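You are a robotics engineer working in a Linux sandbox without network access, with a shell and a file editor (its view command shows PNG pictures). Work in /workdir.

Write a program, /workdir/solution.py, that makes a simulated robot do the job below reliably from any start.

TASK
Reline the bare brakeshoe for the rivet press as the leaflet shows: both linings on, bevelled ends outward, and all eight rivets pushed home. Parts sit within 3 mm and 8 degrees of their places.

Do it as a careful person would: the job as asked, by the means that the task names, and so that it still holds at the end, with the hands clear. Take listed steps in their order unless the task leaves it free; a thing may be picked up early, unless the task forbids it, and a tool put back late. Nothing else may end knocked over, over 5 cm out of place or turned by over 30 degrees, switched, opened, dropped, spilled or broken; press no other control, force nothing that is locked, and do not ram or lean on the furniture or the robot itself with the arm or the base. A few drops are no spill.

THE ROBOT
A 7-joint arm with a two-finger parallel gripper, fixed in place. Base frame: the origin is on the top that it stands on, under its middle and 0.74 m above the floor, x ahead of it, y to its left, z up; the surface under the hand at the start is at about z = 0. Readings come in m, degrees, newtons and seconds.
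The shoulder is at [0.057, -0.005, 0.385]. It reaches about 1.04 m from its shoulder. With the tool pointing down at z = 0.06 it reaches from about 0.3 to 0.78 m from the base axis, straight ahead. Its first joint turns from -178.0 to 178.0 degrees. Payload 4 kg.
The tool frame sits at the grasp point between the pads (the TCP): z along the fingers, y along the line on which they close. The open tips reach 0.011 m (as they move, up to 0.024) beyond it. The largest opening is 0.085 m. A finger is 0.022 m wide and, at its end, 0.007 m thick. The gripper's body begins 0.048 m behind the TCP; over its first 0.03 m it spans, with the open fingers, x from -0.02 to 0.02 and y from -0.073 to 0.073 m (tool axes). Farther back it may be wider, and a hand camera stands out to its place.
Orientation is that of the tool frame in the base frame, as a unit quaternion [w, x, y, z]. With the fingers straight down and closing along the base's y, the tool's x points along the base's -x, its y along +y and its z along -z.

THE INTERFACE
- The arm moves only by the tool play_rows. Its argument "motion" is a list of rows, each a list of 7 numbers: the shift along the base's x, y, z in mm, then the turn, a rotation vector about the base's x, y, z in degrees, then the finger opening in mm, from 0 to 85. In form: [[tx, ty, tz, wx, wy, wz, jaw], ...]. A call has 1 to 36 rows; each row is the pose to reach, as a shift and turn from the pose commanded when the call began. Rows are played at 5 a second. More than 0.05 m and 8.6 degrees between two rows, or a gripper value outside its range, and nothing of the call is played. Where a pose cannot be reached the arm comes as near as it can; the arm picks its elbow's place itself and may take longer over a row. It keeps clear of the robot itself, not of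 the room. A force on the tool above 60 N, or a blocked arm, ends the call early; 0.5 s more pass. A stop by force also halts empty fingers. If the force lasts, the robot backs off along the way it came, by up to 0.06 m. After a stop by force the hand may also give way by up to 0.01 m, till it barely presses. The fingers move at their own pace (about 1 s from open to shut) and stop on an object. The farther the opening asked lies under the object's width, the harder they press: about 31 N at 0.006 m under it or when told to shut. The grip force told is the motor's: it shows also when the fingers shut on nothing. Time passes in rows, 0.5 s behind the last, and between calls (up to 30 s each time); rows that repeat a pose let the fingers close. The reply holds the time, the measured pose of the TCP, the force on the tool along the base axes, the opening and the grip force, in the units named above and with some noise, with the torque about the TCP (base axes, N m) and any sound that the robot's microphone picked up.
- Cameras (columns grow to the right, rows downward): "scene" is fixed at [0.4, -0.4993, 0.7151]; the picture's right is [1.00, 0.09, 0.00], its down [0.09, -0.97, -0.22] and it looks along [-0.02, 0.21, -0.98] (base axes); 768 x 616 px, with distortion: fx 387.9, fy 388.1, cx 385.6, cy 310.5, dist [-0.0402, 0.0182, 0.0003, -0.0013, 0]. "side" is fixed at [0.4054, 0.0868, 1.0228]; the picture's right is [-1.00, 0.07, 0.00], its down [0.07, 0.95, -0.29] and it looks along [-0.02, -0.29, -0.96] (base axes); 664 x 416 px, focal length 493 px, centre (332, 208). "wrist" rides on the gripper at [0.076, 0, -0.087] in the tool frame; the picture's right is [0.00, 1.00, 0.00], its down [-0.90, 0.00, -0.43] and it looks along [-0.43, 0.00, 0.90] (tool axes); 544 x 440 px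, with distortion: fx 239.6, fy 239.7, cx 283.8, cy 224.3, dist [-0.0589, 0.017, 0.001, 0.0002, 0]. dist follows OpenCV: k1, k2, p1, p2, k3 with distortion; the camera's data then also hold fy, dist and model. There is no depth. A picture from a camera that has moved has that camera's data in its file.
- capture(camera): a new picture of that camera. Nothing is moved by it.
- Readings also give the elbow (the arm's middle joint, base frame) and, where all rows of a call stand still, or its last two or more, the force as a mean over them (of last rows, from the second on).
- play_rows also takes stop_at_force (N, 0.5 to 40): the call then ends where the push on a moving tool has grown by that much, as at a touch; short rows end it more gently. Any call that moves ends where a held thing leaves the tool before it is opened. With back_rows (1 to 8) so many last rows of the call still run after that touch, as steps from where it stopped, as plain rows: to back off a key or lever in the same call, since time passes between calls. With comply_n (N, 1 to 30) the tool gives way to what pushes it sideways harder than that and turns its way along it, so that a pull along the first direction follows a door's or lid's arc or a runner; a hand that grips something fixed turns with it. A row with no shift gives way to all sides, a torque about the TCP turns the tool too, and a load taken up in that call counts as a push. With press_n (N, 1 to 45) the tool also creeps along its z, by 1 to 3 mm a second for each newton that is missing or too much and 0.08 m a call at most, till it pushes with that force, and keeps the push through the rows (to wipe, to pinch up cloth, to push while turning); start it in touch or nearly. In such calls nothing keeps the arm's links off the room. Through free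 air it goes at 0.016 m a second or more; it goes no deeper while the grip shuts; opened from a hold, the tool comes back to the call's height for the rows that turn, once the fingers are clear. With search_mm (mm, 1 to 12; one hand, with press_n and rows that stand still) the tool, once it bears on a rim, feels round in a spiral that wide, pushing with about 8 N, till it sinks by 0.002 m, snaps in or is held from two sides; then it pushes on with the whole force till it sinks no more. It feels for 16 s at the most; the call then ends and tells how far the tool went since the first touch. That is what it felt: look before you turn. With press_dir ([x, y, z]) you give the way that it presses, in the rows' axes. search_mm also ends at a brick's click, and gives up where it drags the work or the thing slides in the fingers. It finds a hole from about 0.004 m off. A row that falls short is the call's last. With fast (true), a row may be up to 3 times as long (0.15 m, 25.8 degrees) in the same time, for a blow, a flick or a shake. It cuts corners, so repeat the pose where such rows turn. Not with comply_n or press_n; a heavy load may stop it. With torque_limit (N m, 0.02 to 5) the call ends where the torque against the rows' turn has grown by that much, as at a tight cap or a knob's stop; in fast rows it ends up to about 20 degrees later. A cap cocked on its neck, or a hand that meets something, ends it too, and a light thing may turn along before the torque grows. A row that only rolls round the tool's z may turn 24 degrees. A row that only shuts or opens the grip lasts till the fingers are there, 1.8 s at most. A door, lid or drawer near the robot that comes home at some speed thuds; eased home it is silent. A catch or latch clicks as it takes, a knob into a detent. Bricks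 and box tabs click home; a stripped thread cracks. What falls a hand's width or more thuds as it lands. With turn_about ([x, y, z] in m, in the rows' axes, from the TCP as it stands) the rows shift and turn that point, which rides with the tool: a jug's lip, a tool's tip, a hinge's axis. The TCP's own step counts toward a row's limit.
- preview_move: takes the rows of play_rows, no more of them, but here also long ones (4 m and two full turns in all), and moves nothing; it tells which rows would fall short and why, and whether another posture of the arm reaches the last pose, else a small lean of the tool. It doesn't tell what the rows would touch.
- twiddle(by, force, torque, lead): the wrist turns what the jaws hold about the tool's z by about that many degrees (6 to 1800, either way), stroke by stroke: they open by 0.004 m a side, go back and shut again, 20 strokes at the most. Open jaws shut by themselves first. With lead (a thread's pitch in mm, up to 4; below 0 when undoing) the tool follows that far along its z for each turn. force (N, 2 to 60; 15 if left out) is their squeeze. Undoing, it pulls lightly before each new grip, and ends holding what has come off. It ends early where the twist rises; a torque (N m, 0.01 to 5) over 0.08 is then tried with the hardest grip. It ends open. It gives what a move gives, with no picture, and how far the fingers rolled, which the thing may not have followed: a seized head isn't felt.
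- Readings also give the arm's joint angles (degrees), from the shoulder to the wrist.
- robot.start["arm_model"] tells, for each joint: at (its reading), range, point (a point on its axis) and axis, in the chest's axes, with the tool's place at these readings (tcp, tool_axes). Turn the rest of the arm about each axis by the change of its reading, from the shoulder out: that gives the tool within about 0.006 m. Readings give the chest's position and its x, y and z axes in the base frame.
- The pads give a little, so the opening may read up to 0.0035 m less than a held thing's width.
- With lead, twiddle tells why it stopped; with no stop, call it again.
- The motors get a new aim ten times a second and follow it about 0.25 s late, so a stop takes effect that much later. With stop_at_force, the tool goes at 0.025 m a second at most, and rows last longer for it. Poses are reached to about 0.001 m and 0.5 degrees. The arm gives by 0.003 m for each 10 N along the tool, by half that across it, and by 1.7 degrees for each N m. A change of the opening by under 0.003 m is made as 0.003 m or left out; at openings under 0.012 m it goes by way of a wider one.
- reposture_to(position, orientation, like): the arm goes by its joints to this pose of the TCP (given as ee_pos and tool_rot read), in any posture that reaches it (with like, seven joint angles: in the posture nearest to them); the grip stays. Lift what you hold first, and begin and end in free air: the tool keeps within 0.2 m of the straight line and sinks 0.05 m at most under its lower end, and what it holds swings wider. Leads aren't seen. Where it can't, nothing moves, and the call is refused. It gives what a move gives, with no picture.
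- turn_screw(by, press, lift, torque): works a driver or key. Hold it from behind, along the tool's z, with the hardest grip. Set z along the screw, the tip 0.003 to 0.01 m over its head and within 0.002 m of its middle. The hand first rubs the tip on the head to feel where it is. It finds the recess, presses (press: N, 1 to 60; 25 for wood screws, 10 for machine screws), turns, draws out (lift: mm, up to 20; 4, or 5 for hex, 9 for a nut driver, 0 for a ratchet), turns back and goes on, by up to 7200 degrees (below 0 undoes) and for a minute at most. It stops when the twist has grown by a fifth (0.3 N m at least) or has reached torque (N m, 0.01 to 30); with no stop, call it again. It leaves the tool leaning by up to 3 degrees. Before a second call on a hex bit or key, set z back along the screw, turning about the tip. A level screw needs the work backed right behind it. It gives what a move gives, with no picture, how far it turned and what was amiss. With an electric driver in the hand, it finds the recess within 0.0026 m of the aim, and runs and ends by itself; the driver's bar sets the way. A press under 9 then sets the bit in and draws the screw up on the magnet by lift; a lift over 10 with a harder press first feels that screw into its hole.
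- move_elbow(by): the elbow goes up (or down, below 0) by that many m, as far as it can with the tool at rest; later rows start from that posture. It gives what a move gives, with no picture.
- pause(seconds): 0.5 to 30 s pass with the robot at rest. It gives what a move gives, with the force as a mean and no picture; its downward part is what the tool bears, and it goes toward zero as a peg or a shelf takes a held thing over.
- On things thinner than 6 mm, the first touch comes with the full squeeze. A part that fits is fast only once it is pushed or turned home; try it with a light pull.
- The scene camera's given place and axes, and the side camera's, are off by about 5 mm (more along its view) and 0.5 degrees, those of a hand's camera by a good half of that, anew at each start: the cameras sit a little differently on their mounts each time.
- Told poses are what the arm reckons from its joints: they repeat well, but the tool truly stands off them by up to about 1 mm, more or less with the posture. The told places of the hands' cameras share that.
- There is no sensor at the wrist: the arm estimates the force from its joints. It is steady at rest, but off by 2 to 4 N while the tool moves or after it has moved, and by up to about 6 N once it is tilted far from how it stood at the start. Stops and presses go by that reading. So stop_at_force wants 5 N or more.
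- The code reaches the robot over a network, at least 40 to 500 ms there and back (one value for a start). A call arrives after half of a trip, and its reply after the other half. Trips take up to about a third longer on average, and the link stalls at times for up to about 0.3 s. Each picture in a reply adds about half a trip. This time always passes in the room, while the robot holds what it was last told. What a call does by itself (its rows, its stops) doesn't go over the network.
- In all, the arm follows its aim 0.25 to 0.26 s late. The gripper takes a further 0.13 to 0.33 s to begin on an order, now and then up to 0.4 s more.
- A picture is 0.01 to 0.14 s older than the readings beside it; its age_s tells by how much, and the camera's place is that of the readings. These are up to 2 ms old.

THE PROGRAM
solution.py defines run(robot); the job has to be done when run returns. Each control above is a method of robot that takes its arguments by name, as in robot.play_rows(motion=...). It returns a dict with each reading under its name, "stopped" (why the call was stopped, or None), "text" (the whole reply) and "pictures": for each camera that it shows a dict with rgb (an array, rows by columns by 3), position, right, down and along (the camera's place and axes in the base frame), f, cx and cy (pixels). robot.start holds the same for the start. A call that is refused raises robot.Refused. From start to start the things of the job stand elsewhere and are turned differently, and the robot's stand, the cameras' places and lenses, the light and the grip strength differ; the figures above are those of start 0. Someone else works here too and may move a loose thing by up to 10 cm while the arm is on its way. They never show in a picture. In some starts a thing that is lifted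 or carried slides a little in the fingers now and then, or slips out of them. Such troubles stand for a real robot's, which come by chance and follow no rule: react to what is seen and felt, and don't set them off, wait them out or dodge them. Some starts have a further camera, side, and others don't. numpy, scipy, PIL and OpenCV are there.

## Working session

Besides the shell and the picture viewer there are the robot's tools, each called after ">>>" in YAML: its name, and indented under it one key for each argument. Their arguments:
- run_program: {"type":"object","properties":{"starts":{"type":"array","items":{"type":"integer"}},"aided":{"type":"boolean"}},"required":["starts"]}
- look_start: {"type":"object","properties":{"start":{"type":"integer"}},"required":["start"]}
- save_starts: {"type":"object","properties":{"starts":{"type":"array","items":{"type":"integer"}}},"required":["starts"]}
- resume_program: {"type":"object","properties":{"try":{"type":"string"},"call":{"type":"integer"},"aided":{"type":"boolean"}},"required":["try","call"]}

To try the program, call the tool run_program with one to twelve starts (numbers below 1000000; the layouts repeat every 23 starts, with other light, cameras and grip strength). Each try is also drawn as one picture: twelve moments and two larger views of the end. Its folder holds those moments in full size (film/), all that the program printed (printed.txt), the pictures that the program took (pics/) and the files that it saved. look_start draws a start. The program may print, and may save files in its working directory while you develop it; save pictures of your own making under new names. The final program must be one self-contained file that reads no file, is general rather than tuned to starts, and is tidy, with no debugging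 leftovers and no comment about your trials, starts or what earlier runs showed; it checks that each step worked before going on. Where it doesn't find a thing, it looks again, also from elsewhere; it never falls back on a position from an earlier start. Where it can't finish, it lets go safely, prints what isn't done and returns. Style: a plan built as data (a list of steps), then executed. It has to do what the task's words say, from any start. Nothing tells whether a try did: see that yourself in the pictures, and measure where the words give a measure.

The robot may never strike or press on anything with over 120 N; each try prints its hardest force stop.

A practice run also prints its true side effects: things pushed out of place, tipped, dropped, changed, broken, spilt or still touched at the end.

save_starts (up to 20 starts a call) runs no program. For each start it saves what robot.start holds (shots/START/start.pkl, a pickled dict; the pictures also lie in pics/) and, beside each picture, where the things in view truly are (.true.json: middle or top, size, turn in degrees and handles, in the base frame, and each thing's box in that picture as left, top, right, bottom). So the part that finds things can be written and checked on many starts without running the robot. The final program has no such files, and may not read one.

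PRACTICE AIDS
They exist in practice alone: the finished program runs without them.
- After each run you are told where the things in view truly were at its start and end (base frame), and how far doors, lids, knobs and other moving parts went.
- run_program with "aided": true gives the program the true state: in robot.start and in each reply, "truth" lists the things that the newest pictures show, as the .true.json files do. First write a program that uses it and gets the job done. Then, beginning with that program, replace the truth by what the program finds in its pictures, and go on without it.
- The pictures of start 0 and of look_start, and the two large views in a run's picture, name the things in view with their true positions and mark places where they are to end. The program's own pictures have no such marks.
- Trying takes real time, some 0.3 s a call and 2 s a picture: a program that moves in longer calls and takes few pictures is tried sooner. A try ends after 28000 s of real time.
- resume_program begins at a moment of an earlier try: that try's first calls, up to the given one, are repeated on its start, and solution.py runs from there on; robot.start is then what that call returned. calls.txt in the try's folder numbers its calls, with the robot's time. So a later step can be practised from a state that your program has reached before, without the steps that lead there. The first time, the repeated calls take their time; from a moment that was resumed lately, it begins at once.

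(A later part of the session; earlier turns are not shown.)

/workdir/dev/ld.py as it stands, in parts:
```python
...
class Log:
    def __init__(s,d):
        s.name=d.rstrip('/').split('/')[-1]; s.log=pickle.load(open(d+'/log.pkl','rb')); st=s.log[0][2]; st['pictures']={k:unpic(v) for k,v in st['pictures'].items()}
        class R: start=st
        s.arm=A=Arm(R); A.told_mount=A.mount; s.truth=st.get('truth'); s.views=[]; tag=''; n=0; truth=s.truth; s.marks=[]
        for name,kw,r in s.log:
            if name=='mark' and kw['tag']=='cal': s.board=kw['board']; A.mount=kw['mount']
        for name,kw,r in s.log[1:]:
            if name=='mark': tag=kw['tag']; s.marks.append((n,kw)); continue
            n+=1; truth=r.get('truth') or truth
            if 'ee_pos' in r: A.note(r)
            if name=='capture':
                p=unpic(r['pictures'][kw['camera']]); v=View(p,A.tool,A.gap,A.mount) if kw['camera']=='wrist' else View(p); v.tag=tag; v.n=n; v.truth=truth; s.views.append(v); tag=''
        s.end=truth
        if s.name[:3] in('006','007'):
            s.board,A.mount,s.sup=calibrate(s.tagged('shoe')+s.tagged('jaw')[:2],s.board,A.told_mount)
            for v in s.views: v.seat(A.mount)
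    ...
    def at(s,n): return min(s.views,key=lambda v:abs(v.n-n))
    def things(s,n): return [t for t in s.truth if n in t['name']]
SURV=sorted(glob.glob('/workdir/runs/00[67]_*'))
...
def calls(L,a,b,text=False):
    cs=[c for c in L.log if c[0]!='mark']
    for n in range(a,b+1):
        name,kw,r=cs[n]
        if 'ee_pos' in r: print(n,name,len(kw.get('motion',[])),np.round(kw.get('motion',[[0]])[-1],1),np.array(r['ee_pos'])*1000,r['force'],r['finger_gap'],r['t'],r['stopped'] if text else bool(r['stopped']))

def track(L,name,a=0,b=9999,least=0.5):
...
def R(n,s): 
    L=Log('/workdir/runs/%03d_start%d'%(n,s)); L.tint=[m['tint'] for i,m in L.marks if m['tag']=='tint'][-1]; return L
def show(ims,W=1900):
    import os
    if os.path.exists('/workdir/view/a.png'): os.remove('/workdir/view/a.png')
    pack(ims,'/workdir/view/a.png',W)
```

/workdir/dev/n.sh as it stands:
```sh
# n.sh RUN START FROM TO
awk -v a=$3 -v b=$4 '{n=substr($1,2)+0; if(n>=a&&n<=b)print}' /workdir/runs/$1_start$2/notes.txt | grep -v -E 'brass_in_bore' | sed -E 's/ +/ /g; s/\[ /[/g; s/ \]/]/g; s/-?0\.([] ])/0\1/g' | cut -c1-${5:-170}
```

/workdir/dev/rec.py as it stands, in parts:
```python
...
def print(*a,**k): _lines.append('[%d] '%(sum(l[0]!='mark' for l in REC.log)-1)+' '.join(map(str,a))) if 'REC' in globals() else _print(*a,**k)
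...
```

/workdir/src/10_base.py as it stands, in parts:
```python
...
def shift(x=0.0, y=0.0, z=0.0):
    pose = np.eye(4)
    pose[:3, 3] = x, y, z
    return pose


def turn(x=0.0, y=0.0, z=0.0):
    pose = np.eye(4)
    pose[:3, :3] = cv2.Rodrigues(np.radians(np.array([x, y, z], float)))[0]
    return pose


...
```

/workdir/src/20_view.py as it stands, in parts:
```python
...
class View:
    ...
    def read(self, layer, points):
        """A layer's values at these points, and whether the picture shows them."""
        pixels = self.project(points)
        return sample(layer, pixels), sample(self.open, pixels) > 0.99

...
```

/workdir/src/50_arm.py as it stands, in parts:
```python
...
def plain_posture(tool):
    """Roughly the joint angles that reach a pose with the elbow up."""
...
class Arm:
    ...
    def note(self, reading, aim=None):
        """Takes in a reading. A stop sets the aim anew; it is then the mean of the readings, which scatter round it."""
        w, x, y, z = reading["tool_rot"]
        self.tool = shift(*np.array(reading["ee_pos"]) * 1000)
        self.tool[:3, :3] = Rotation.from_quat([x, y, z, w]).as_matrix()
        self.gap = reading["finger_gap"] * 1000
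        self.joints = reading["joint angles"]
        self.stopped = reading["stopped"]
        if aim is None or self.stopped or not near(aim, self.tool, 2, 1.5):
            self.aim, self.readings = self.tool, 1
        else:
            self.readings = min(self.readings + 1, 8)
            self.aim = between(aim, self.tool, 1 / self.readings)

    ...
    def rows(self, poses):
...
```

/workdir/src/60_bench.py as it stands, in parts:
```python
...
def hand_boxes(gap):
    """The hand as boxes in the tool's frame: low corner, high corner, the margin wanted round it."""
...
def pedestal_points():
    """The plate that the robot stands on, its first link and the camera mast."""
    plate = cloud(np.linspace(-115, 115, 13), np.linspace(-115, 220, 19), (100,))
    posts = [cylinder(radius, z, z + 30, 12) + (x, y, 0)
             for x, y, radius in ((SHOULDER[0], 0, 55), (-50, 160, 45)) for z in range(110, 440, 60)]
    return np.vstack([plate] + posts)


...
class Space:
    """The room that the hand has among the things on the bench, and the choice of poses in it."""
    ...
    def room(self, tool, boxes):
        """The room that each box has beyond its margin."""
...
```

```bash
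cd /workdir && export OMP_NUM_THREADS=1; sed -i "s/    def things(s,n): return \[t for t in s.truth if n in t\['name'\]\]/    def things(s,n): return [t for t in s.truth if n in t['name']] or [t for v in s.views for t in v.truth if n in t['name']][:1]/" dev/ld.py; python dev/t13.py 014 | head -5; echo 24; awk '{n=substr($1,2)+0; if(n>=119&&n<=160)print}' runs/014_start24/notes.txt | cut -c1-130 | head -24; echo 30; sh dev/n.sh 014 30 46 72; python - <<'E'
exec(open('/workdir/dev/ld.py').read())
L=R(14,30); track(L,'brake lin',46,100); calls(L,56,66); ims=[L.at(n).rgb for n in (50,57,60)]
L=R(14,24); track(L,'rivet',119,135); ims+=[L.at(129).rgb]
L=R(14,27); ims+=[L.at(164).rgb,L.at(172).rgb]
show(ims,1700)
E
```

```text
start call bore feels | lining err | shoe err | rivet err | aim err
[[ 28.  225.    3.    2.   -1.2  -0.8   1.2  -0.3  -0.2   1.2  -0.8  -0.2  -1.9   0.3]]
[-0.48  0.23  0.1   0.02  0.17  0.43 -0.04 -0.29 -0.66  0.24]
[0.65 0.58 0.61 0.34 0.49 0.66 0.48 0.57 0.75 0.5 ]
[-2.6 -2.4 -2.2 -1.9 -1.5 -1.5 -1.5 -1.4 -1.4 -1.4 -1.4 -1.4 -1.3 -1.2 -1.2 -1.2 -1.2 -1.  -1.  -0.9 -0.8 -0.8 -0.7 -0.7 -0.7 -0.7 -0.7 -0.7 -0.6 -0.6 -0.6 -0.6 -0.6
24
[119] inspect_load>refit_held [-0.2 -0.5  0. ] [-0.5  0.   0. ] True
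[119] confirm_lining>fit_edges [-0.  -0.1 -0.3] [-0.1  0.1 -0.1] sup 0.91
[121] insert_rivet>touch False left 0.0
[123] == STEP push rivet 3 left t=215
[126] push_rivet>touch True left 12.2
[129] confirm_lining>fit_edges [0.2 0.  0.3] [-0.1 -0.   0.1] sup 0.90
[129] check_bores>brass_in_bore 0.37
[129] push rivet 3 left: the rivet is not home
[143] recover>survey [-45.  13.]: r[-367   78   22]0 l[288 -48  34]0 r[249  33  34]0 r[238 157  34]0 r[282 180  34]0 r[292 142  34
[147] travel>raise_elbow [ 44.  46.  46.  95. -36.  64. -24.] [ 25.  39.  14.  94. -13.  56. -44.]
[150] check_side>fit_lining [ 0.3 -0.1 -0.3] [-0.1 -0.1 -0.1] sup 0.84
[150] confirm_shoe>fit_edges [ 0.5  0.3 -0. ] [ 0. -0. -0.] sup 0.73
[150] check_side>misfit 0.81 0.36
[150] check_bores>brass_in_bore 1.0
[150] check_bores>brass_in_bore 0.99
[150] check_bores>brass_in_bore 0.75
[150] check_bores>brass_in_bore 0.02
[150] == STEP push rivet 3 left t=265
[153] push_rivet>touch True left 12.2
[156] confirm_lining>fit_edges [-0.1  0.6  0.7] [-0.1  0.  -0. ] sup 0.89
[156] check_bores>brass_in_bore 0.84
[156] == STEP insert rivet 4 left t=277
[156] fetch>choose rivet at [-367.    77.6   21.5] tilt 1 cost 3.9 lam 22 w12 stop None j [ 29.  77.   0.  42.  23.  49. 114.]
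[159] refit>fit_rivet [-0.1 -0.4  0. ] [-0.  0.  0.] gain 417 sup 1.00
30
[47] find_parts>survey [-295 60]: l[-347 -48 31]7 r[-255 64 34]0 r[-322 79 34]0 r[-311 118 34]0 r[-267 148 34]0 l[264 -34 34]0 r[242 130 34]0 r[345 111 34]0 r[359 -2 34]0
[47] == STEP lay lining left t=72
[47] fetch>choose lining at [-347.3 -48.1 30.6] tilt 8 cost 3.0 lam -0 w56 stop None j [77. 75. 0 41. 2. 71. 148.]
[50] refit>fit_edges [0.8 -0.2 -0.1] [0.1 -0.3 0.1] sup 0.97
[52] pick_up>touch False left 0.0
[53] pick_up>grip 44 gap 55.9
[55] travel>raise_elbow [66. 79. -42. 39. 44. 80 134.] [72. 75. -18. 40 21. 75. 141.]
[58] inspect_load>refit_held [-0.1 0 -0.1] [-0.3 0 0] True sup 0.94
[58] confirm_shoe>fit_edges [0.5 -0.2 0] [0 0 -0.1] sup 0.85
[61] inspect_load>refit_held [0 0 0] [0 0 0] True sup 0.94
[63] lower>touch True left 8.7
[71] check_side>fit_lining [0.4 -3.1 0.6] [-5.1 0.7 -0.4] sup 0.49
[71] confirm_shoe>fit_edges [0.2 -0.3 -0.1] [0 0 0.1] sup 0.56
[71] check_side>misfit 4.18 2.40
[71] lay lining left: the lining does not lie on its holes
53 play_rows brake lining [-346.  -47.   19.] 7 -133.0
54 play_rows brake lining [-348.  -49.   47.] 7 -133.0
57 play_rows brake lining [-63. -84. 136.] 23 90.0
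60 play_rows brake lining [-67.   1.  96.] 23 90.0
61 capture brake lining [-67.   0.  96.] 23 90.0
62 play_rows brake lining [-65.   0.  90.] 23 90.0
63 play_rows brake lining [-62.   1.  81.] 23 90.0
64 play_rows brake lining [-63.   6.  81.] 23 90.0
99 play_rows brake lining [-63.   6. 108.] 23 90.0
57 play_rows 22 [ -35.3 -278.7   87.4   -6.3  -35.6 -132.1   44. ] [180.8 353.1 158.3] [0.5, -1.5, -3.8] 0.0559 99.9 False
60 play_rows 6 [ 85.    4.6 -39.9   0.2   0.3  -0.3  44. ] [265.6 357.3 117.9] [2.0, -1.1, -1.1] 0.0559 102.1 False
62 play_rows 2 [-0.  -2.7 -6.4  0.  -0.  -0.1 44. ] [265.3 354.4 112.3] [2.0, -0.5, -1.1] 0.0559 103.4 False
63 play_rows 8 [ -0.   -6.5 -15.8  -0.    0.    0.   44. ] [265.9 351.7 103.8] [0.8, -0.5, -1.2] 0.0559 105.3 True
64 play_rows 3 [ 0.  0.  0.  0. -0. -0. 67.] [265.7 351.6 103.8] [1.2, -1.6, -1.1] 0.0673 107.0 False
65 play_rows 4 [ 0.1 10.6 25.9  0.  -0.  -0.  67. ] [265.6 361.5 129.7] [0.8, -1.0, -1.2] 0.0673 108.4 False
120 play_rows lining rivet [-38.9  14.8 118. ] 13 -129.0
121 play_rows lining rivet [-35.4  14.1  99. ] 13 -129.0
122 play_rows lining rivet [-32.5  14.1  88. ] 12 -124.0
```

View /workdir/view/a.png

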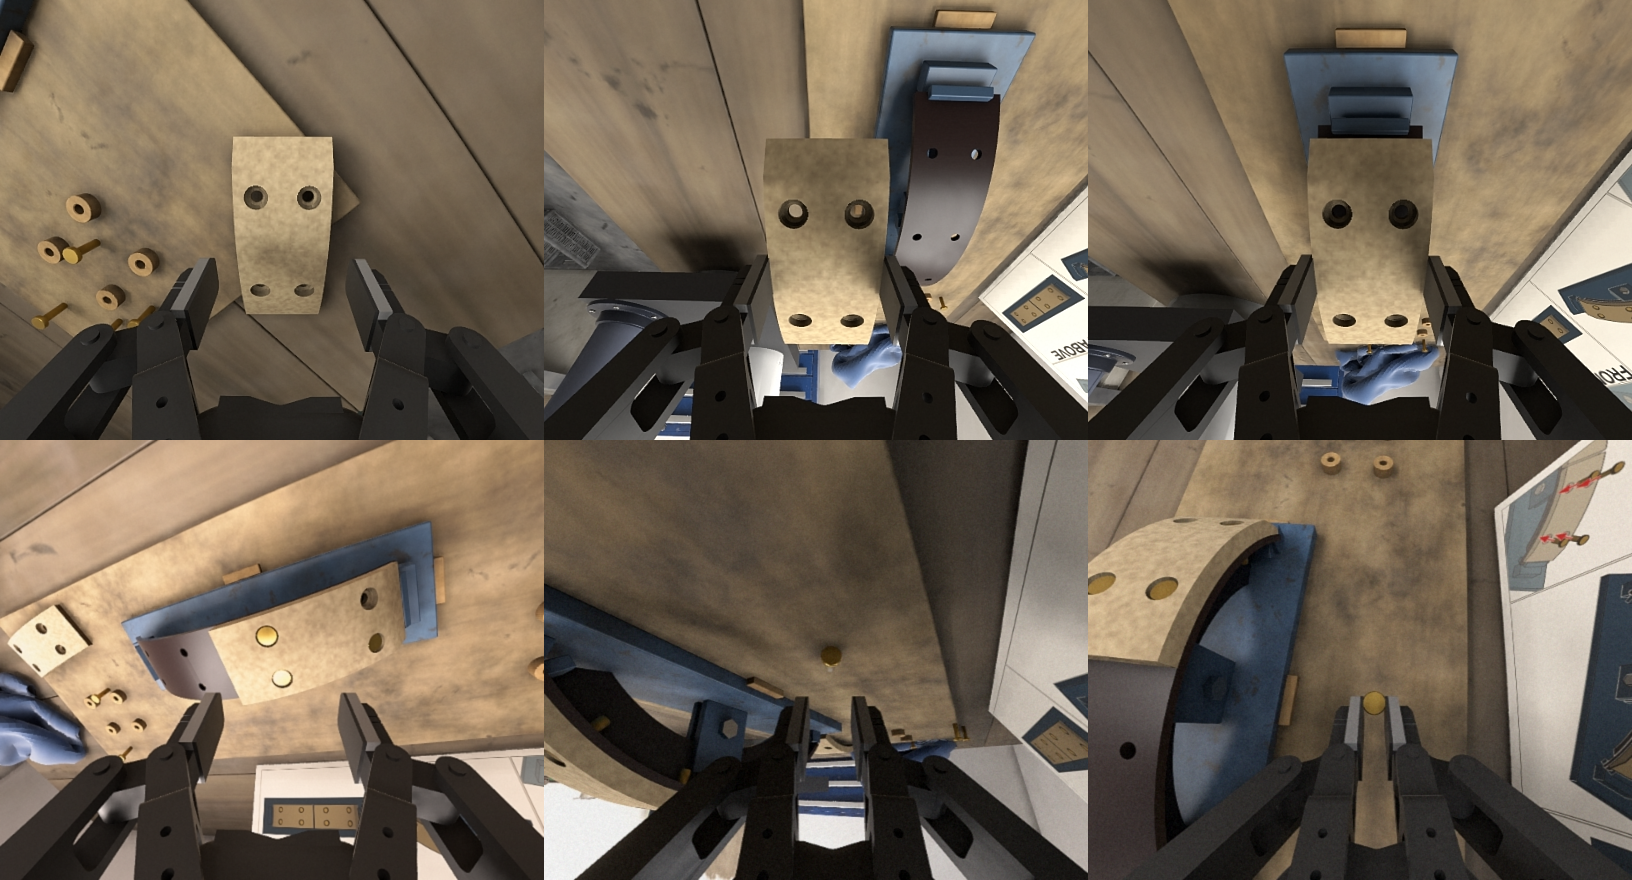

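```bash
cd /workdir && export OMP_NUM_THREADS=1; echo 34; sh dev/n.sh 014 34 150 205 260 | grep -v survey | head -24; echo 30; sh dev/n.sh 014 30 318 356 260| grep -v survey; echo 28; sh dev/n.sh 014 28 240 312 230| grep -v survey
```

```text
34
[150] push_rivet>touch True left 11.0
[153] confirm_lining>fit_edges [0.4 -0.2 0.3] [0 0 0] sup 0.93
[153] == STEP lay lining right t=284
[153] fetch>choose lining at [249.2 -51.1 34.5] tilt 1 cost 11.2 lam 34 w56 stop None j [-92. 57. 0 133. -47. 26. 13.]
[154] !! preview_move None None ["would fall short: row 25 (row 25: the arm would meet the robot's body; short by 0.041 m and 0.0 degrees; no clear posture reaches the last pose from here; it does with the tool turned by [15.0, 20.0, "]
[156] travel>unwind [-89. 14. 4. 127. -2. 39. -33.]
[157] !! play_rows 301.2 None ["out of reach, approached as far as the arm can: row 15 (row 15: the arm would meet the robot's body; short by 0.041 m and 0.0 degrees)"]
[158] lay lining right: the arm fell short
[163] travel>raise_elbow [10 44. 43. 140 -27. 38. -121.] [-18. 38. 4. 139. 9. 33. -166.]
[171] travel>raise_elbow [-70 46. -56. 133. 62. 57. 41.] [-41. 32. -12. 134. 39. 33. 68.]
[174] == STEP lay lining right t=331
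[174] fetch>choose lining at [249.2 -51.2 34.4] tilt 1 cost 11.6 lam -34 w56 stop None j [-92. 57. 0 133. -47. 26. -167.]
[175] !! preview_move None None ["would fall short: row 23, 24 (row 23: the arm would meet the robot's body; short by 0.004 m and 0.0 degrees; no clear posture reaches the last pose from here)"]
[177] travel>unwind [-93. 14. 0 127. 0 39. 145.]
[178] !! play_rows 351.2 None ["out of reach, approached as far as the arm can: row 15 (row 15: the arm would meet the robot's body; short by 0.042 m and 0.0 degrees)"]
[179] lay lining right: the arm fell short
[192] == STEP lay lining right t=370
[192] fetch>choose lining at [249.3 -51. 34.6] tilt 0 cost 11.8 lam -40 w56 stop None j [12. 63. 0 138. 66. 27. 150]
[196] refit>fit_edges [0 0.3 0] [0.1 -0.4 0] sup 0.96
[198] pick_up>touch False left 0.1
[199] pick_up>grip 44 gap 56.0
[201] travel>raise_elbow [56. 81. 62. 141. -66. 41. -67.] [28. 59. 20 140 27. 16. -168.]
[204] inspect_load>refit_held [0.5 -0.2 -0.1] [-0.1 0 -0.2] True sup 0.96
[204] confirm_shoe>fit_edges [-0.6 -0.9 0] [0 0 0] sup 0.79
30
[319] travel>raise_elbow [-25. 74. -44. 127. 16. -8. 82.] [-1. 61. -11. 128. 74. -37. 15.]
[322] inspect_load>refit_held [-0.5 0 0] [0.6 0 0] True
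[324] lower>touch True left 8.6
[327] travel>raise_elbow [78. 75. 50 74. 153. -78. -127.] [69. 68. 28. 74. 173. -74. -142.]
[328] travel>unwind [77. 15. 26. 128. 170 -40 -140]
[329] !! play_rows 560.3 None ["out of reach, approached as far as the arm can: row 7 (row 7: the arm would meet the robot's body; short by 0.003 m and 4.0 degrees)"]
[330] insert rivet 4 right: the arm fell short
[331] !! play_rows 562.3 None ["out of reach, approached as far as the arm can: row 1 (row 1: the arm would meet the robot's body; short by 0.009 m and 0.0 degrees)"]
[333] !! play_rows 564.6 None ["out of reach, approached as far as the arm can: row 2 (row 2: the arm would meet the robot's body; short by 0.029 m and 1.0 degrees)"]
[335] travel>unwind [81. 14. -1. 127. 0 39. -62.]
[353] check_side>fit_lining [-0.1 0.2 -0.2] [-0.1 0 -0.1] sup 0.88
[353] confirm_shoe>fit_edges [-0.4 0.2 0] [0 0 0] sup 0.65
[353] check_side>misfit 0.29 0.11
[353] == STEP insert rivet 4 right t=606
[353] fetch>choose rivet at [1. 112.3 33.5] tilt 0 cost 2.8 lam 22 w12 stop None j [52. 56. 0 95. 21. 46. 27.]
[354] travel>raise_elbow [0 30 -56. 136. 58. 29. 79.] [15. 22. -34. 137. 36. 19. 102.]
28
[241] confirm_lining>fit_edges [0.8 0.2 -0.7] [0.1 0.3 0.2] sup 0.86
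[241] == STEP insert rivet 4 right t=464
[241] fetch>choose rivet at [321.8 205.1 6.2] tilt 80 cost 26.3 lam -80 w12 stop (array([8. , 112. , 18.2]), np.float64(81.0)) j [8. 53. 0 113. 0 14. -6.]
[244] refit>fit_rivet [0 0.3 -1.9] [0.8 0 0] gain 295 sup 0.82
[246] pick_up>touch True left 3.6
[248] pick_up>grip 0 gap 12.0
[253] lower>touch True left 8.3
[256] travel>raise_elbow [78. 61. 49. 100 -62. 49. -89.] [52. 51. 4. 99. -8. 29. -131.]
[268] fetch>choose rivet at [7.8 111.9 18.1] tilt 82 cost 13.1 lam 37 w12 stop (array([0 , 112. , 33.5]), np.float64(0.0)) j [24. 64. 0 121. 62. -47. 7.]
[271] refit>fit_rivet [0 0.4 0.5] [-0.7 0 0] gain 308 sup 1.06
[273] pick_up>touch True left 3.1
[275] pick_up>grip 0 gap 12.0
[279] inspect_load>refit_held [-2. -0.2 0] [0 0 0] True
[281] lower>touch True left 9.3
[284] travel>raise_elbow [75. 81. 49. 48. 152. -95. -138.] [70 77. 31. 48. 168. -92. -146.]
[285] travel>unwind [119. 45. 95. 129. 130 -66. -93.]
[286] !! play_rows 564.7 None ['out of reach, approached as far as the arm can: row 14 (row 14: joint 6, 7 at its end (1 is at the shoulder); short by 0.009 m and 7.0 degrees)']
[287] insert rivet 4 right: the arm fell short
[289] travel>raise_elbow [110 89. 118. 119. 103. -113. -175.] [110 89. 118. 119. 103. -113. -175.]
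[290] travel>unwind [117. 74. 118. 128. 121. -100 -168.]
[293] travel>raise_elbow [133. 86. 107. 120 104. -102. -170] [135. 72. 93. 120 110 -83. -175.]
[294] travel>unwind [142. 61. 107. 128. 124. -84. -171.]
[297] travel>raise_elbow [114. 68. 89. 127. 101. -73. -148.] [94. 36. 41. 127. 126. -27. -172.]
[298] travel>unwind [119. 66. 112. 128. 122. -91. -146.]
[301] travel>raise_elbow [115. 80 91. 101. 117. -86. -131.] [95. 47. 35. 100 165. -52. -173.]
[302] travel>unwind [133. 42. 92. 129. 132. -63. -130]
[305] travel>raise_elbow [117. 47. 62. 127. 122. -34. -73.] [101. 36. 36. 127. 156. -19. -107.]
[306] travel>unwind [135. 42. 92. 129. 132. -63. -73.]
[309] travel>raise_elbow [103. 62. 91. 124. 108. -83. -163.] [96. 41. 65. 124. 120 -55. -176.]
[310] travel>unwind [112. 41. 91. 129. 132. -63. -175.]
[312] check_side>fit_lining [-0.1 -0.5 0.2] [0.1 -0.3 0] sup 0.84
[312] confirm_shoe>fit_edges [0.4 0.2 0] [0 0 -0.1] sup 0.59
[312] check_side>misfit 0.77 0.11
[312] == STEP insert rivet 4 right t=637
[312] fetch>choose rivet at [0.3 112.1 33.5] tilt 1 cost 2.3 lam 22 w12 stop None j [59. 63. 0 76. 16. 60 27.]
```

```bash
cd /workdir && export OMP_NUM_THREADS=1; cat > /tmp/a.py <<'E'
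exec(open('/workdir/dev/ld.py').read())
import re
np.set_printoptions(precision=0)
seen=Counter(); rows=[]
for d in sorted(glob.glob('/workdir/runs/01[1234]_*')):
    log=pickle.load(open(d+'/log.pkl','rb')); cs=[c for c in log if c[0]!='mark']; S=Space(shift(5000,0,-500),[],[],0); S.points=pedestal_points(); least=np.full(11,99.)
    for n,(nm,kw,r) in enumerate(cs):
        if nm=='preview_move' and 'short' in r['text']:
            seen[re.sub(r'[-\d.]+(, )?','',r['text'][r['text'].find('('):])[:330]]+=1
            if 'body' in r['text']:
                m=np.array(kw['motion'][-1]); G=shift(*(at(T)+m[:3]))@turn(*m[3:6])@shift(*-at(T))@T; print(d[-12:],n,at(G),S.room(G,hand_boxes(m[6])),plain_posture(G),'no clear' in r['text'])
        if 'ee_pos' in r:
            w,x,y,z=r['tool_rot']; T=shift(*np.array(r['ee_pos'])*1000); T[:3,:3]=Rotation.from_quat([x,y,z,w]).as_matrix()
            if 'short' not in r['text']: least=np.minimum(least,S.room(T,hand_boxes(r['finger_gap']*1000)))
    rows.append(least)
print(np.sort(rows,0)[:4])
for k,v in seen.items(): print(v,k)
E
python /tmp/a.py
```

```text
s/011_start8 336 [  57. -161.  150.] [46. 45. 40. 30. 24. 42. 40. 50. 50. 49. 49.] [-83.  29.   0. 142.   9.  28. 149.] False
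s/011_start8 562 [ -4. 460. 349.] [46. 45. 40. 30. 42. 42. 40. 50. 50. 49. 49.] [98. 24.  0. 87. -0. 69. 82.] False
/014_start34 154 [ 152. -158.   74.] [ 2. 33. 40. 30. 42. 42. 40. 26. 50. 14. 49.] [-92.  52.   0. 134. -41.  29.   7.] True
/014_start34 175 [ 152. -158.   74.] [ 2. 33. 40. 30. 42. 42. 40. 50. 26. 49. 14.] [ -92.   52.    0.  135.  -42.   29. -173.] True
[[ 3. 12. 35. 11.  2. 42. 13. 10. 14. 18. 19.]
 [ 7. 19. 36. 12. 17. 42. 35. 14. 18. 18. 21.]
 [19. 26. 40. 20. 19. 42. 38. 26. 34. 20. 27.]
 [23. 34. 40. 23. 24. 42. 40. 50. 36. 49. 37.]]
3 (row : joint  at its end ( is at the shoulder); short by  m and  degrees; another posture of the arm reaches the last pose)
2 (row : the arm would meet the robot's body; short by  m and  degrees; another posture of the arm reaches the last pose)
1 (row : the arm would meet the robot's body; short by  m and  degrees; no clear posture reaches the last pose from here; it does with the tool turned by [] degrees about the base axes)
1 (row : the arm would meet the robot's body; short by  m and  degrees; no clear posture reaches the last pose from here)
```

```bash
cd /workdir && wc -l src/*.py && cat src/10_base.py src/50_arm.py
```

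```text
  161 src/10_base.py
  266 src/20_view.py
   66 src/30_shoe.py
  178 src/40_parts.py
   40 src/45_things.py
  176 src/50_arm.py
  305 src/60_bench.py
  449 src/70_job.py
 1641 total
"""Reline a brakeshoe: left lining, its four rivets, right lining, its four rivets.

Lengths are in mm and angles in degrees. A pose is a 4 x 4 matrix. The frames are:
  board   on the table under the shoe's middle; x along the shoe, y towards the leaflet
  lining  in the middle of its outer face; x towards the bevelled end, z outward
  rivet   in the middle of its head; the shank runs along -z
"""
import contextlib
import copy
import itertools
from collections import Counter
from dataclasses import dataclass, replace

import cv2
import numpy as np
from scipy import ndimage
from scipy.spatial.transform import Rotation

# The parts
BOARD_X, BOARD_Y, BOARD_TOP = 360, (-100, 180), 12
CRADLE_X, CRADLE_Y, CRADLE_TOP = 149.7, 44.6, 24
SHOE_RADIUS, SHOE_TOP, HALF_WIDTH = 165, 95, 28
LINING_RADIUS, LINING_ARC, LINING_SEAT, LINING_RISE = 175, 21.9, 22.5, 23
BEVEL_START, BEVEL_END, BEVEL_RADIUS = 16.5, 22.35, 169.6
HOLE_ARC, HOLE_Y, HOLE_RADIUS, BORE_RADIUS = 11, 15, 3.3, 6.7
HEAD_RADIUS, HEAD_HALF, SHANK_RADIUS, SHANK_END, CHAMFER = 6, 1.5, 2.5, 21.5, 1.5
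RING_RADIUS, RING_TOP = 9.7, 21
RINGS = np.array([(x, y, RING_TOP) for x in (-291, -235, 235, 291) for y in (45, 97)], float)
LEAFLET_HALF, LEAFLET_LENGTH, LEAFLET_LEAN = 210, 305, 30

# The robot
SHOULDER = np.array([60.0, 0.0, 385.0])
UPPER_ARM, FOREARM, HAND_LENGTH = 420.8, 314.4, 309.5
NEAREST, FARTHEST = 252, 720
PAD_HALF, PAD_LENGTH = 11, 37.5
WIDE_OPEN = 85
STANDOFF = 28
FLOOR_DOUBT = 2.5
UP = np.array([0.0, 0.0, 1.0])
POINT_DOWN = np.diag([1.0, -1.0, -1.0, 1.0])


class Setback(Exception):
    """A step did not work this time."""


# ---------------------------------------------------------------- geometry

inv = np.linalg.inv


def norm(v):
    return np.sqrt(np.square(v).sum(-1))


def unit(v):
    v = np.asarray(v, float)
    return v / np.maximum(norm(v), 1e-9)[..., None]


def wrap(angle):
    return (angle + 180) % 360 - 180


def sin(angle):
    return np.sin(np.radians(angle))


def cos(angle):
    return np.cos(np.radians(angle))


def bearing(v):
    return np.degrees(np.arctan2(v[1], v[0]))


def angle_between(a, b):
    return np.degrees(np.arccos(np.clip(unit(a) @ unit(b), -1, 1)))


def shift(x=0.0, y=0.0, z=0.0):
    pose = np.eye(4)
    pose[:3, 3] = x, y, z
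    return pose


def turn(x=0.0, y=0.0, z=0.0):
    pose = np.eye(4)
    pose[:3, :3] = cv2.Rodrigues(np.radians(np.array([x, y, z], float)))[0]
    return pose


def turn_of(pose):
    return Rotation.from_matrix(pose[:3, :3]).as_rotvec(degrees=True)


def at(pose):
    return pose[:3, 3]


def axis(pose):
    return pose[:3, 2]


def carry(pose, points):
    return np.asarray(points, float) @ pose[:3, :3].T + at(pose)


def nudge(pose, change):
    """The pose shifted and turned in its own axes."""
    return pose @ shift(*change[:3]) @ turn(*change[3:])


def swing(a, b):
    """The shortest turn that takes direction a to direction b, as a rotation vector."""
    return unit(np.cross(a, b)) * angle_between(a, b)


def between(start, goal, share):
    """The pose at this share of the direct way from start to goal."""
    rotation = turn(*turn_of(goal @ inv(start)) * share)
    return shift(*(at(start) + (at(goal) - at(start)) * share)) @ rotation @ shift(*-at(start)) @ start


def near(a, b, distance, angle=180):
    return norm(at(a) - at(b)) <= distance and norm(turn_of(a @ inv(b))) <= angle


def grid(*values):
    return np.stack(np.meshgrid(*values, indexing="ij"), -1).astype(float)


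def cloud(*values):
    return grid(*values).reshape(-1, len(values))


def on_arc(radius, angle, y):
    return np.stack(np.broadcast_arrays(radius * sin(angle), y, radius * cos(angle)), -1).astype(float)


SHOE_AXIS = shift(z=SHOE_TOP - SHOE_RADIUS)


def lining_seat(side):
    """Where a lining belongs, in the board's frame; side is -1 (left) or 1 (right)."""
    return SHOE_AXIS @ turn(z=90 - 90 * side) @ turn(y=LINING_SEAT) @ shift(z=LINING_RADIUS)


def along_lining(angle, y=0.0):
    """A place on a lining's outer face, in the lining's frame."""
    return shift(z=-LINING_RADIUS) @ turn(y=angle) @ shift(y=y, z=LINING_RADIUS)


BORES = [along_lining(a * HOLE_ARC, b * HOLE_Y) for a, b in ((-1, 1), (1, -1), (-1, -1), (1, 1))]


def tip_reach(gap):
    """How far the finger tips reach beyond the grasp point at this opening."""
    return np.sqrt(57.15 ** 2 - (gap / 2 - 5.7) ** 2) - 32.75


# ---------------------------------------------------------------- the arm

def wrist_of(tool):
    """The wrist's centre, from the shoulder."""
    return at(tool) - HAND_LENGTH * axis(tool) - SHOULDER


def attitude(tool):
    """The tool's lean from straight down (a rotation vector) and the bearing of its camera side."""
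    lean = swing(-UP, axis(tool))
    return lean, bearing((turn(*-lean) @ tool)[:3, 0])


def tool_pose(place, lean, heading):
    return shift(*place) @ turn(*lean) @ turn(z=heading) @ POINT_DOWN


def plain_posture(tool):
    """Roughly the joint angles that reach a pose with the elbow up."""
    wrist = wrist_of(tool)
    span = np.clip(norm(wrist), NEAREST, FARTHEST)
    rise = np.degrees(np.arccos((UPPER_ARM ** 2 + span ** 2 - FOREARM ** 2) / (2 * UPPER_ARM * span)))
    elbow = np.degrees(np.arccos((span ** 2 - UPPER_ARM ** 2 - FOREARM ** 2) / (2 * UPPER_ARM * FOREARM)))
    shoulder = angle_between(UP, wrist) - rise
    hand = turn(y=-shoulder - elbow) @ turn(z=-bearing(wrist)) @ tool
    roll = (bearing(axis(hand)) + 90) % 180 - 90
    bend = np.copysign(angle_between(UP, axis(hand)), axis(hand)[0])
    spin = bearing(-(turn(y=-bend) @ turn(z=-roll) @ hand)[:3, 0])
    return np.array([bearing(wrist), shoulder, 0, elbow, -roll, bend, -spin])


def winding(tool):
    """The bearing of the camera side, counted so that the wrist is wound least."""
    outward = bearing(wrist_of(tool))
    return outward + wrap(attitude(tool)[1] - outward)


def strain(tool):
    """How awkward a pose is for the arm: 0 if easy, infinite if out of reach."""
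    span = norm(wrist_of(tool))
    if not NEAREST <= span <= FARTHEST:
        return np.inf
    bend, spin = plain_posture(tool)[5:]
    wound = abs(wrap(attitude(tool)[1] - bearing(wrist_of(tool))))
    if abs(bend) > 112 or wound > 160:
        return np.inf
    return (2 * ramp(-span, -NEAREST - 25, -NEAREST) + 2 * ramp(span, FARTHEST - 30, FARTHEST)
            + 2 * ramp(bend, 95, 112) + ramp(-bend, -12, 20) + 2 * ramp(max(wound, abs(spin)), 115, 160))


def within_reach(tool):
    """The pose, drawn level towards or away from the shoulder as far as the arm needs."""
    wrist = wrist_of(tool)
    span = np.clip(norm(wrist), NEAREST, FARTHEST)
    level = np.sqrt(max(span ** 2 - wrist[2] ** 2, 0))
    return shift(*(unit(wrist[:2]) * level - wrist[:2])) @ tool


def aloft(tool):
    """An upright pose in free air and close to the robot, where the wrist is nearly straight."""
    return tool_pose((*(SHOULDER[:2] + 300 * unit(wrist_of(tool)[:2])), 240), (0, 0, 0), attitude(tool)[1])


def straight(start, goal, step=40.0):
    """Poses along the direct way from start to goal."""
    count = int(max(norm(at(goal) - at(start)) / step, norm(turn_of(goal @ inv(start))) / 8)) + 1
    return [between(start, goal, (k + 1) / count) for k in range(count)]


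class Arm:
    """The robot's controls in terms of poses: tool is the pose that it reads, aim the one that it was told."""

    def __init__(self, robot):
        self.robot = robot
        self.note(robot.start)
        self.jaw = min(self.gap, WIDE_OPEN)
        self.cameras = list(robot.start["pictures"])
        self.mount = inv(self.tool) @ told_camera(robot.start["pictures"]["wrist"])

    def note(self, reading, aim=None):
        """Takes in a reading. A stop sets the aim anew; it is then the mean of the readings, which scatter round it."""
        w, x, y, z = reading["tool_rot"]
        self.tool = shift(*np.array(reading["ee_pos"]) * 1000)
        self.tool[:3, :3] = Rotation.from_quat([x, y, z, w]).as_matrix()
        self.gap = reading["finger_gap"] * 1000
        self.joints = reading["joint angles"]
        self.stopped = reading["stopped"]
        if aim is None or self.stopped or not near(aim, self.tool, 2, 1.5):
            self.aim, self.readings = self.tool, 1
        else:
            self.readings = min(self.readings + 1, 8)
            self.aim = between(aim, self.tool, 1 / self.readings)

    def look(self, name="wrist"):
        picture = self.robot.capture(camera=name)["pictures"][name]
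        return View(picture, self.tool, self.gap, self.mount) if name == "wrist" else View(picture)

    def rows(self, poses):
        rows, rotation = [], np.zeros(3)
        for pose in poses:
            short = turn_of(pose @ inv(self.aim))
            long = short - 360 * unit(short)
            rotation = short if norm(short - rotation) <= norm(long - rotation) else long
            rows.append(np.r_[at(pose) - at(self.aim), rotation, self.jaw].tolist())
        return rows

    def follow(self, poses, **options):
        """Plays poses that lie close together. Tells whether they all were played."""
        while poses:
            rows = list(itertools.takewhile(lambda row: norm(row[3:6]) < 170, self.rows(poses[:35])))
            last, poses = poses[len(rows) - 1], poses[len(rows):]
            self.note(self.robot.play_rows(motion=rows + rows[-1:], **options), last)
            if not self.stopped and not near(self.tool, last, 1.4, 1):
                self.note(self.robot.pause(seconds=0.6), last)
            if self.stopped or not near(self.tool, last, 8, 6):
                return False
            if poses:
                poses = straight(self.aim, poses[0], 45) + poses[1:]
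        return True

    def go(self, poses):
        if not self.follow(poses):
            raise Setback(self.stopped or "the arm fell short")

    def move(self, goal, step=10.0):
        self.go(straight(self.aim, goal, step))

    def touch(self, goal, force=6):
        """Goes slowly towards a pose till something is met. Gives the way that is left."""
        self.follow(straight(self.aim, goal, 2.5), stop_at_force=force)
        return norm(at(self.aim) - at(goal))

    def grip(self, opening):
        self.jaw = opening
        self.follow([self.aim] * 2)

    def can_follow(self, poses):
        stride = len(poses) // 30 + 1
        reply = self.robot.preview_move(motion=self.rows(poses[::-1][::stride][::-1]))
        return "would fall short" not in reply["text"]

    def heading(self):
        """The bearing of the camera side, counted on as far as the wrist is wound."""
        outward = bearing(wrist_of(self.aim))
        wound = self.joints[6] + self.joints[4] * cos(self.joints[5])
        return outward + wound + wrap(attitude(self.aim)[1] - outward - wound)

    def twisted(self):
        return abs(self.joints[2]) > 60 or abs(self.joints[4]) > 125

    def raise_elbow(self):
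        if abs(self.joints[2]) > 40:
            with contextlib.suppress(self.robot.Refused):
                self.note(self.robot.move_elbow(by=0.3), self.aim)

    def route(self, goal, level):
        """Poses up to a height, across and down to a goal, with the camera turning round the outside."""
        first = np.r_[at(self.aim)[:2], max(level, at(self.aim)[2]), attitude(self.aim)[0], self.heading()]
        last = np.r_[at(goal)[:2], max(level, at(goal)[2]), attitude(goal)[0], winding(goal)]
        count = int(max(norm((last - first)[:3]) / 38, norm((last - first)[3:]) / 7.5)) + 2
        corners = straight(self.aim, tool_pose(first[:3], first[3:6], first[6]))
        corners += [tool_pose(s[:3], s[3:6], s[6]) for s in np.linspace(first, last, count)[1:]]
        corners += straight(corners[-1], goal)
        poses = [self.aim]
        for corner in corners:
            poses += straight(poses[-1], within_reach(corner), 45)
        return poses[1:]

    def unwind(self, goal):
        """Goes to a pose in free air by the joints, into the plain posture, if there is a way."""
        x, y, z, w = Rotation.from_matrix(goal[:3, :3]).as_quat().tolist()
        place, joints = (at(goal) / 1000).tolist(), plain_posture(goal).tolist()
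        with contextlib.suppress(self.robot.Refused):
            self.note(self.robot.reposture_to(position=place, orientation=[w, x, y, z], like=joints))
```

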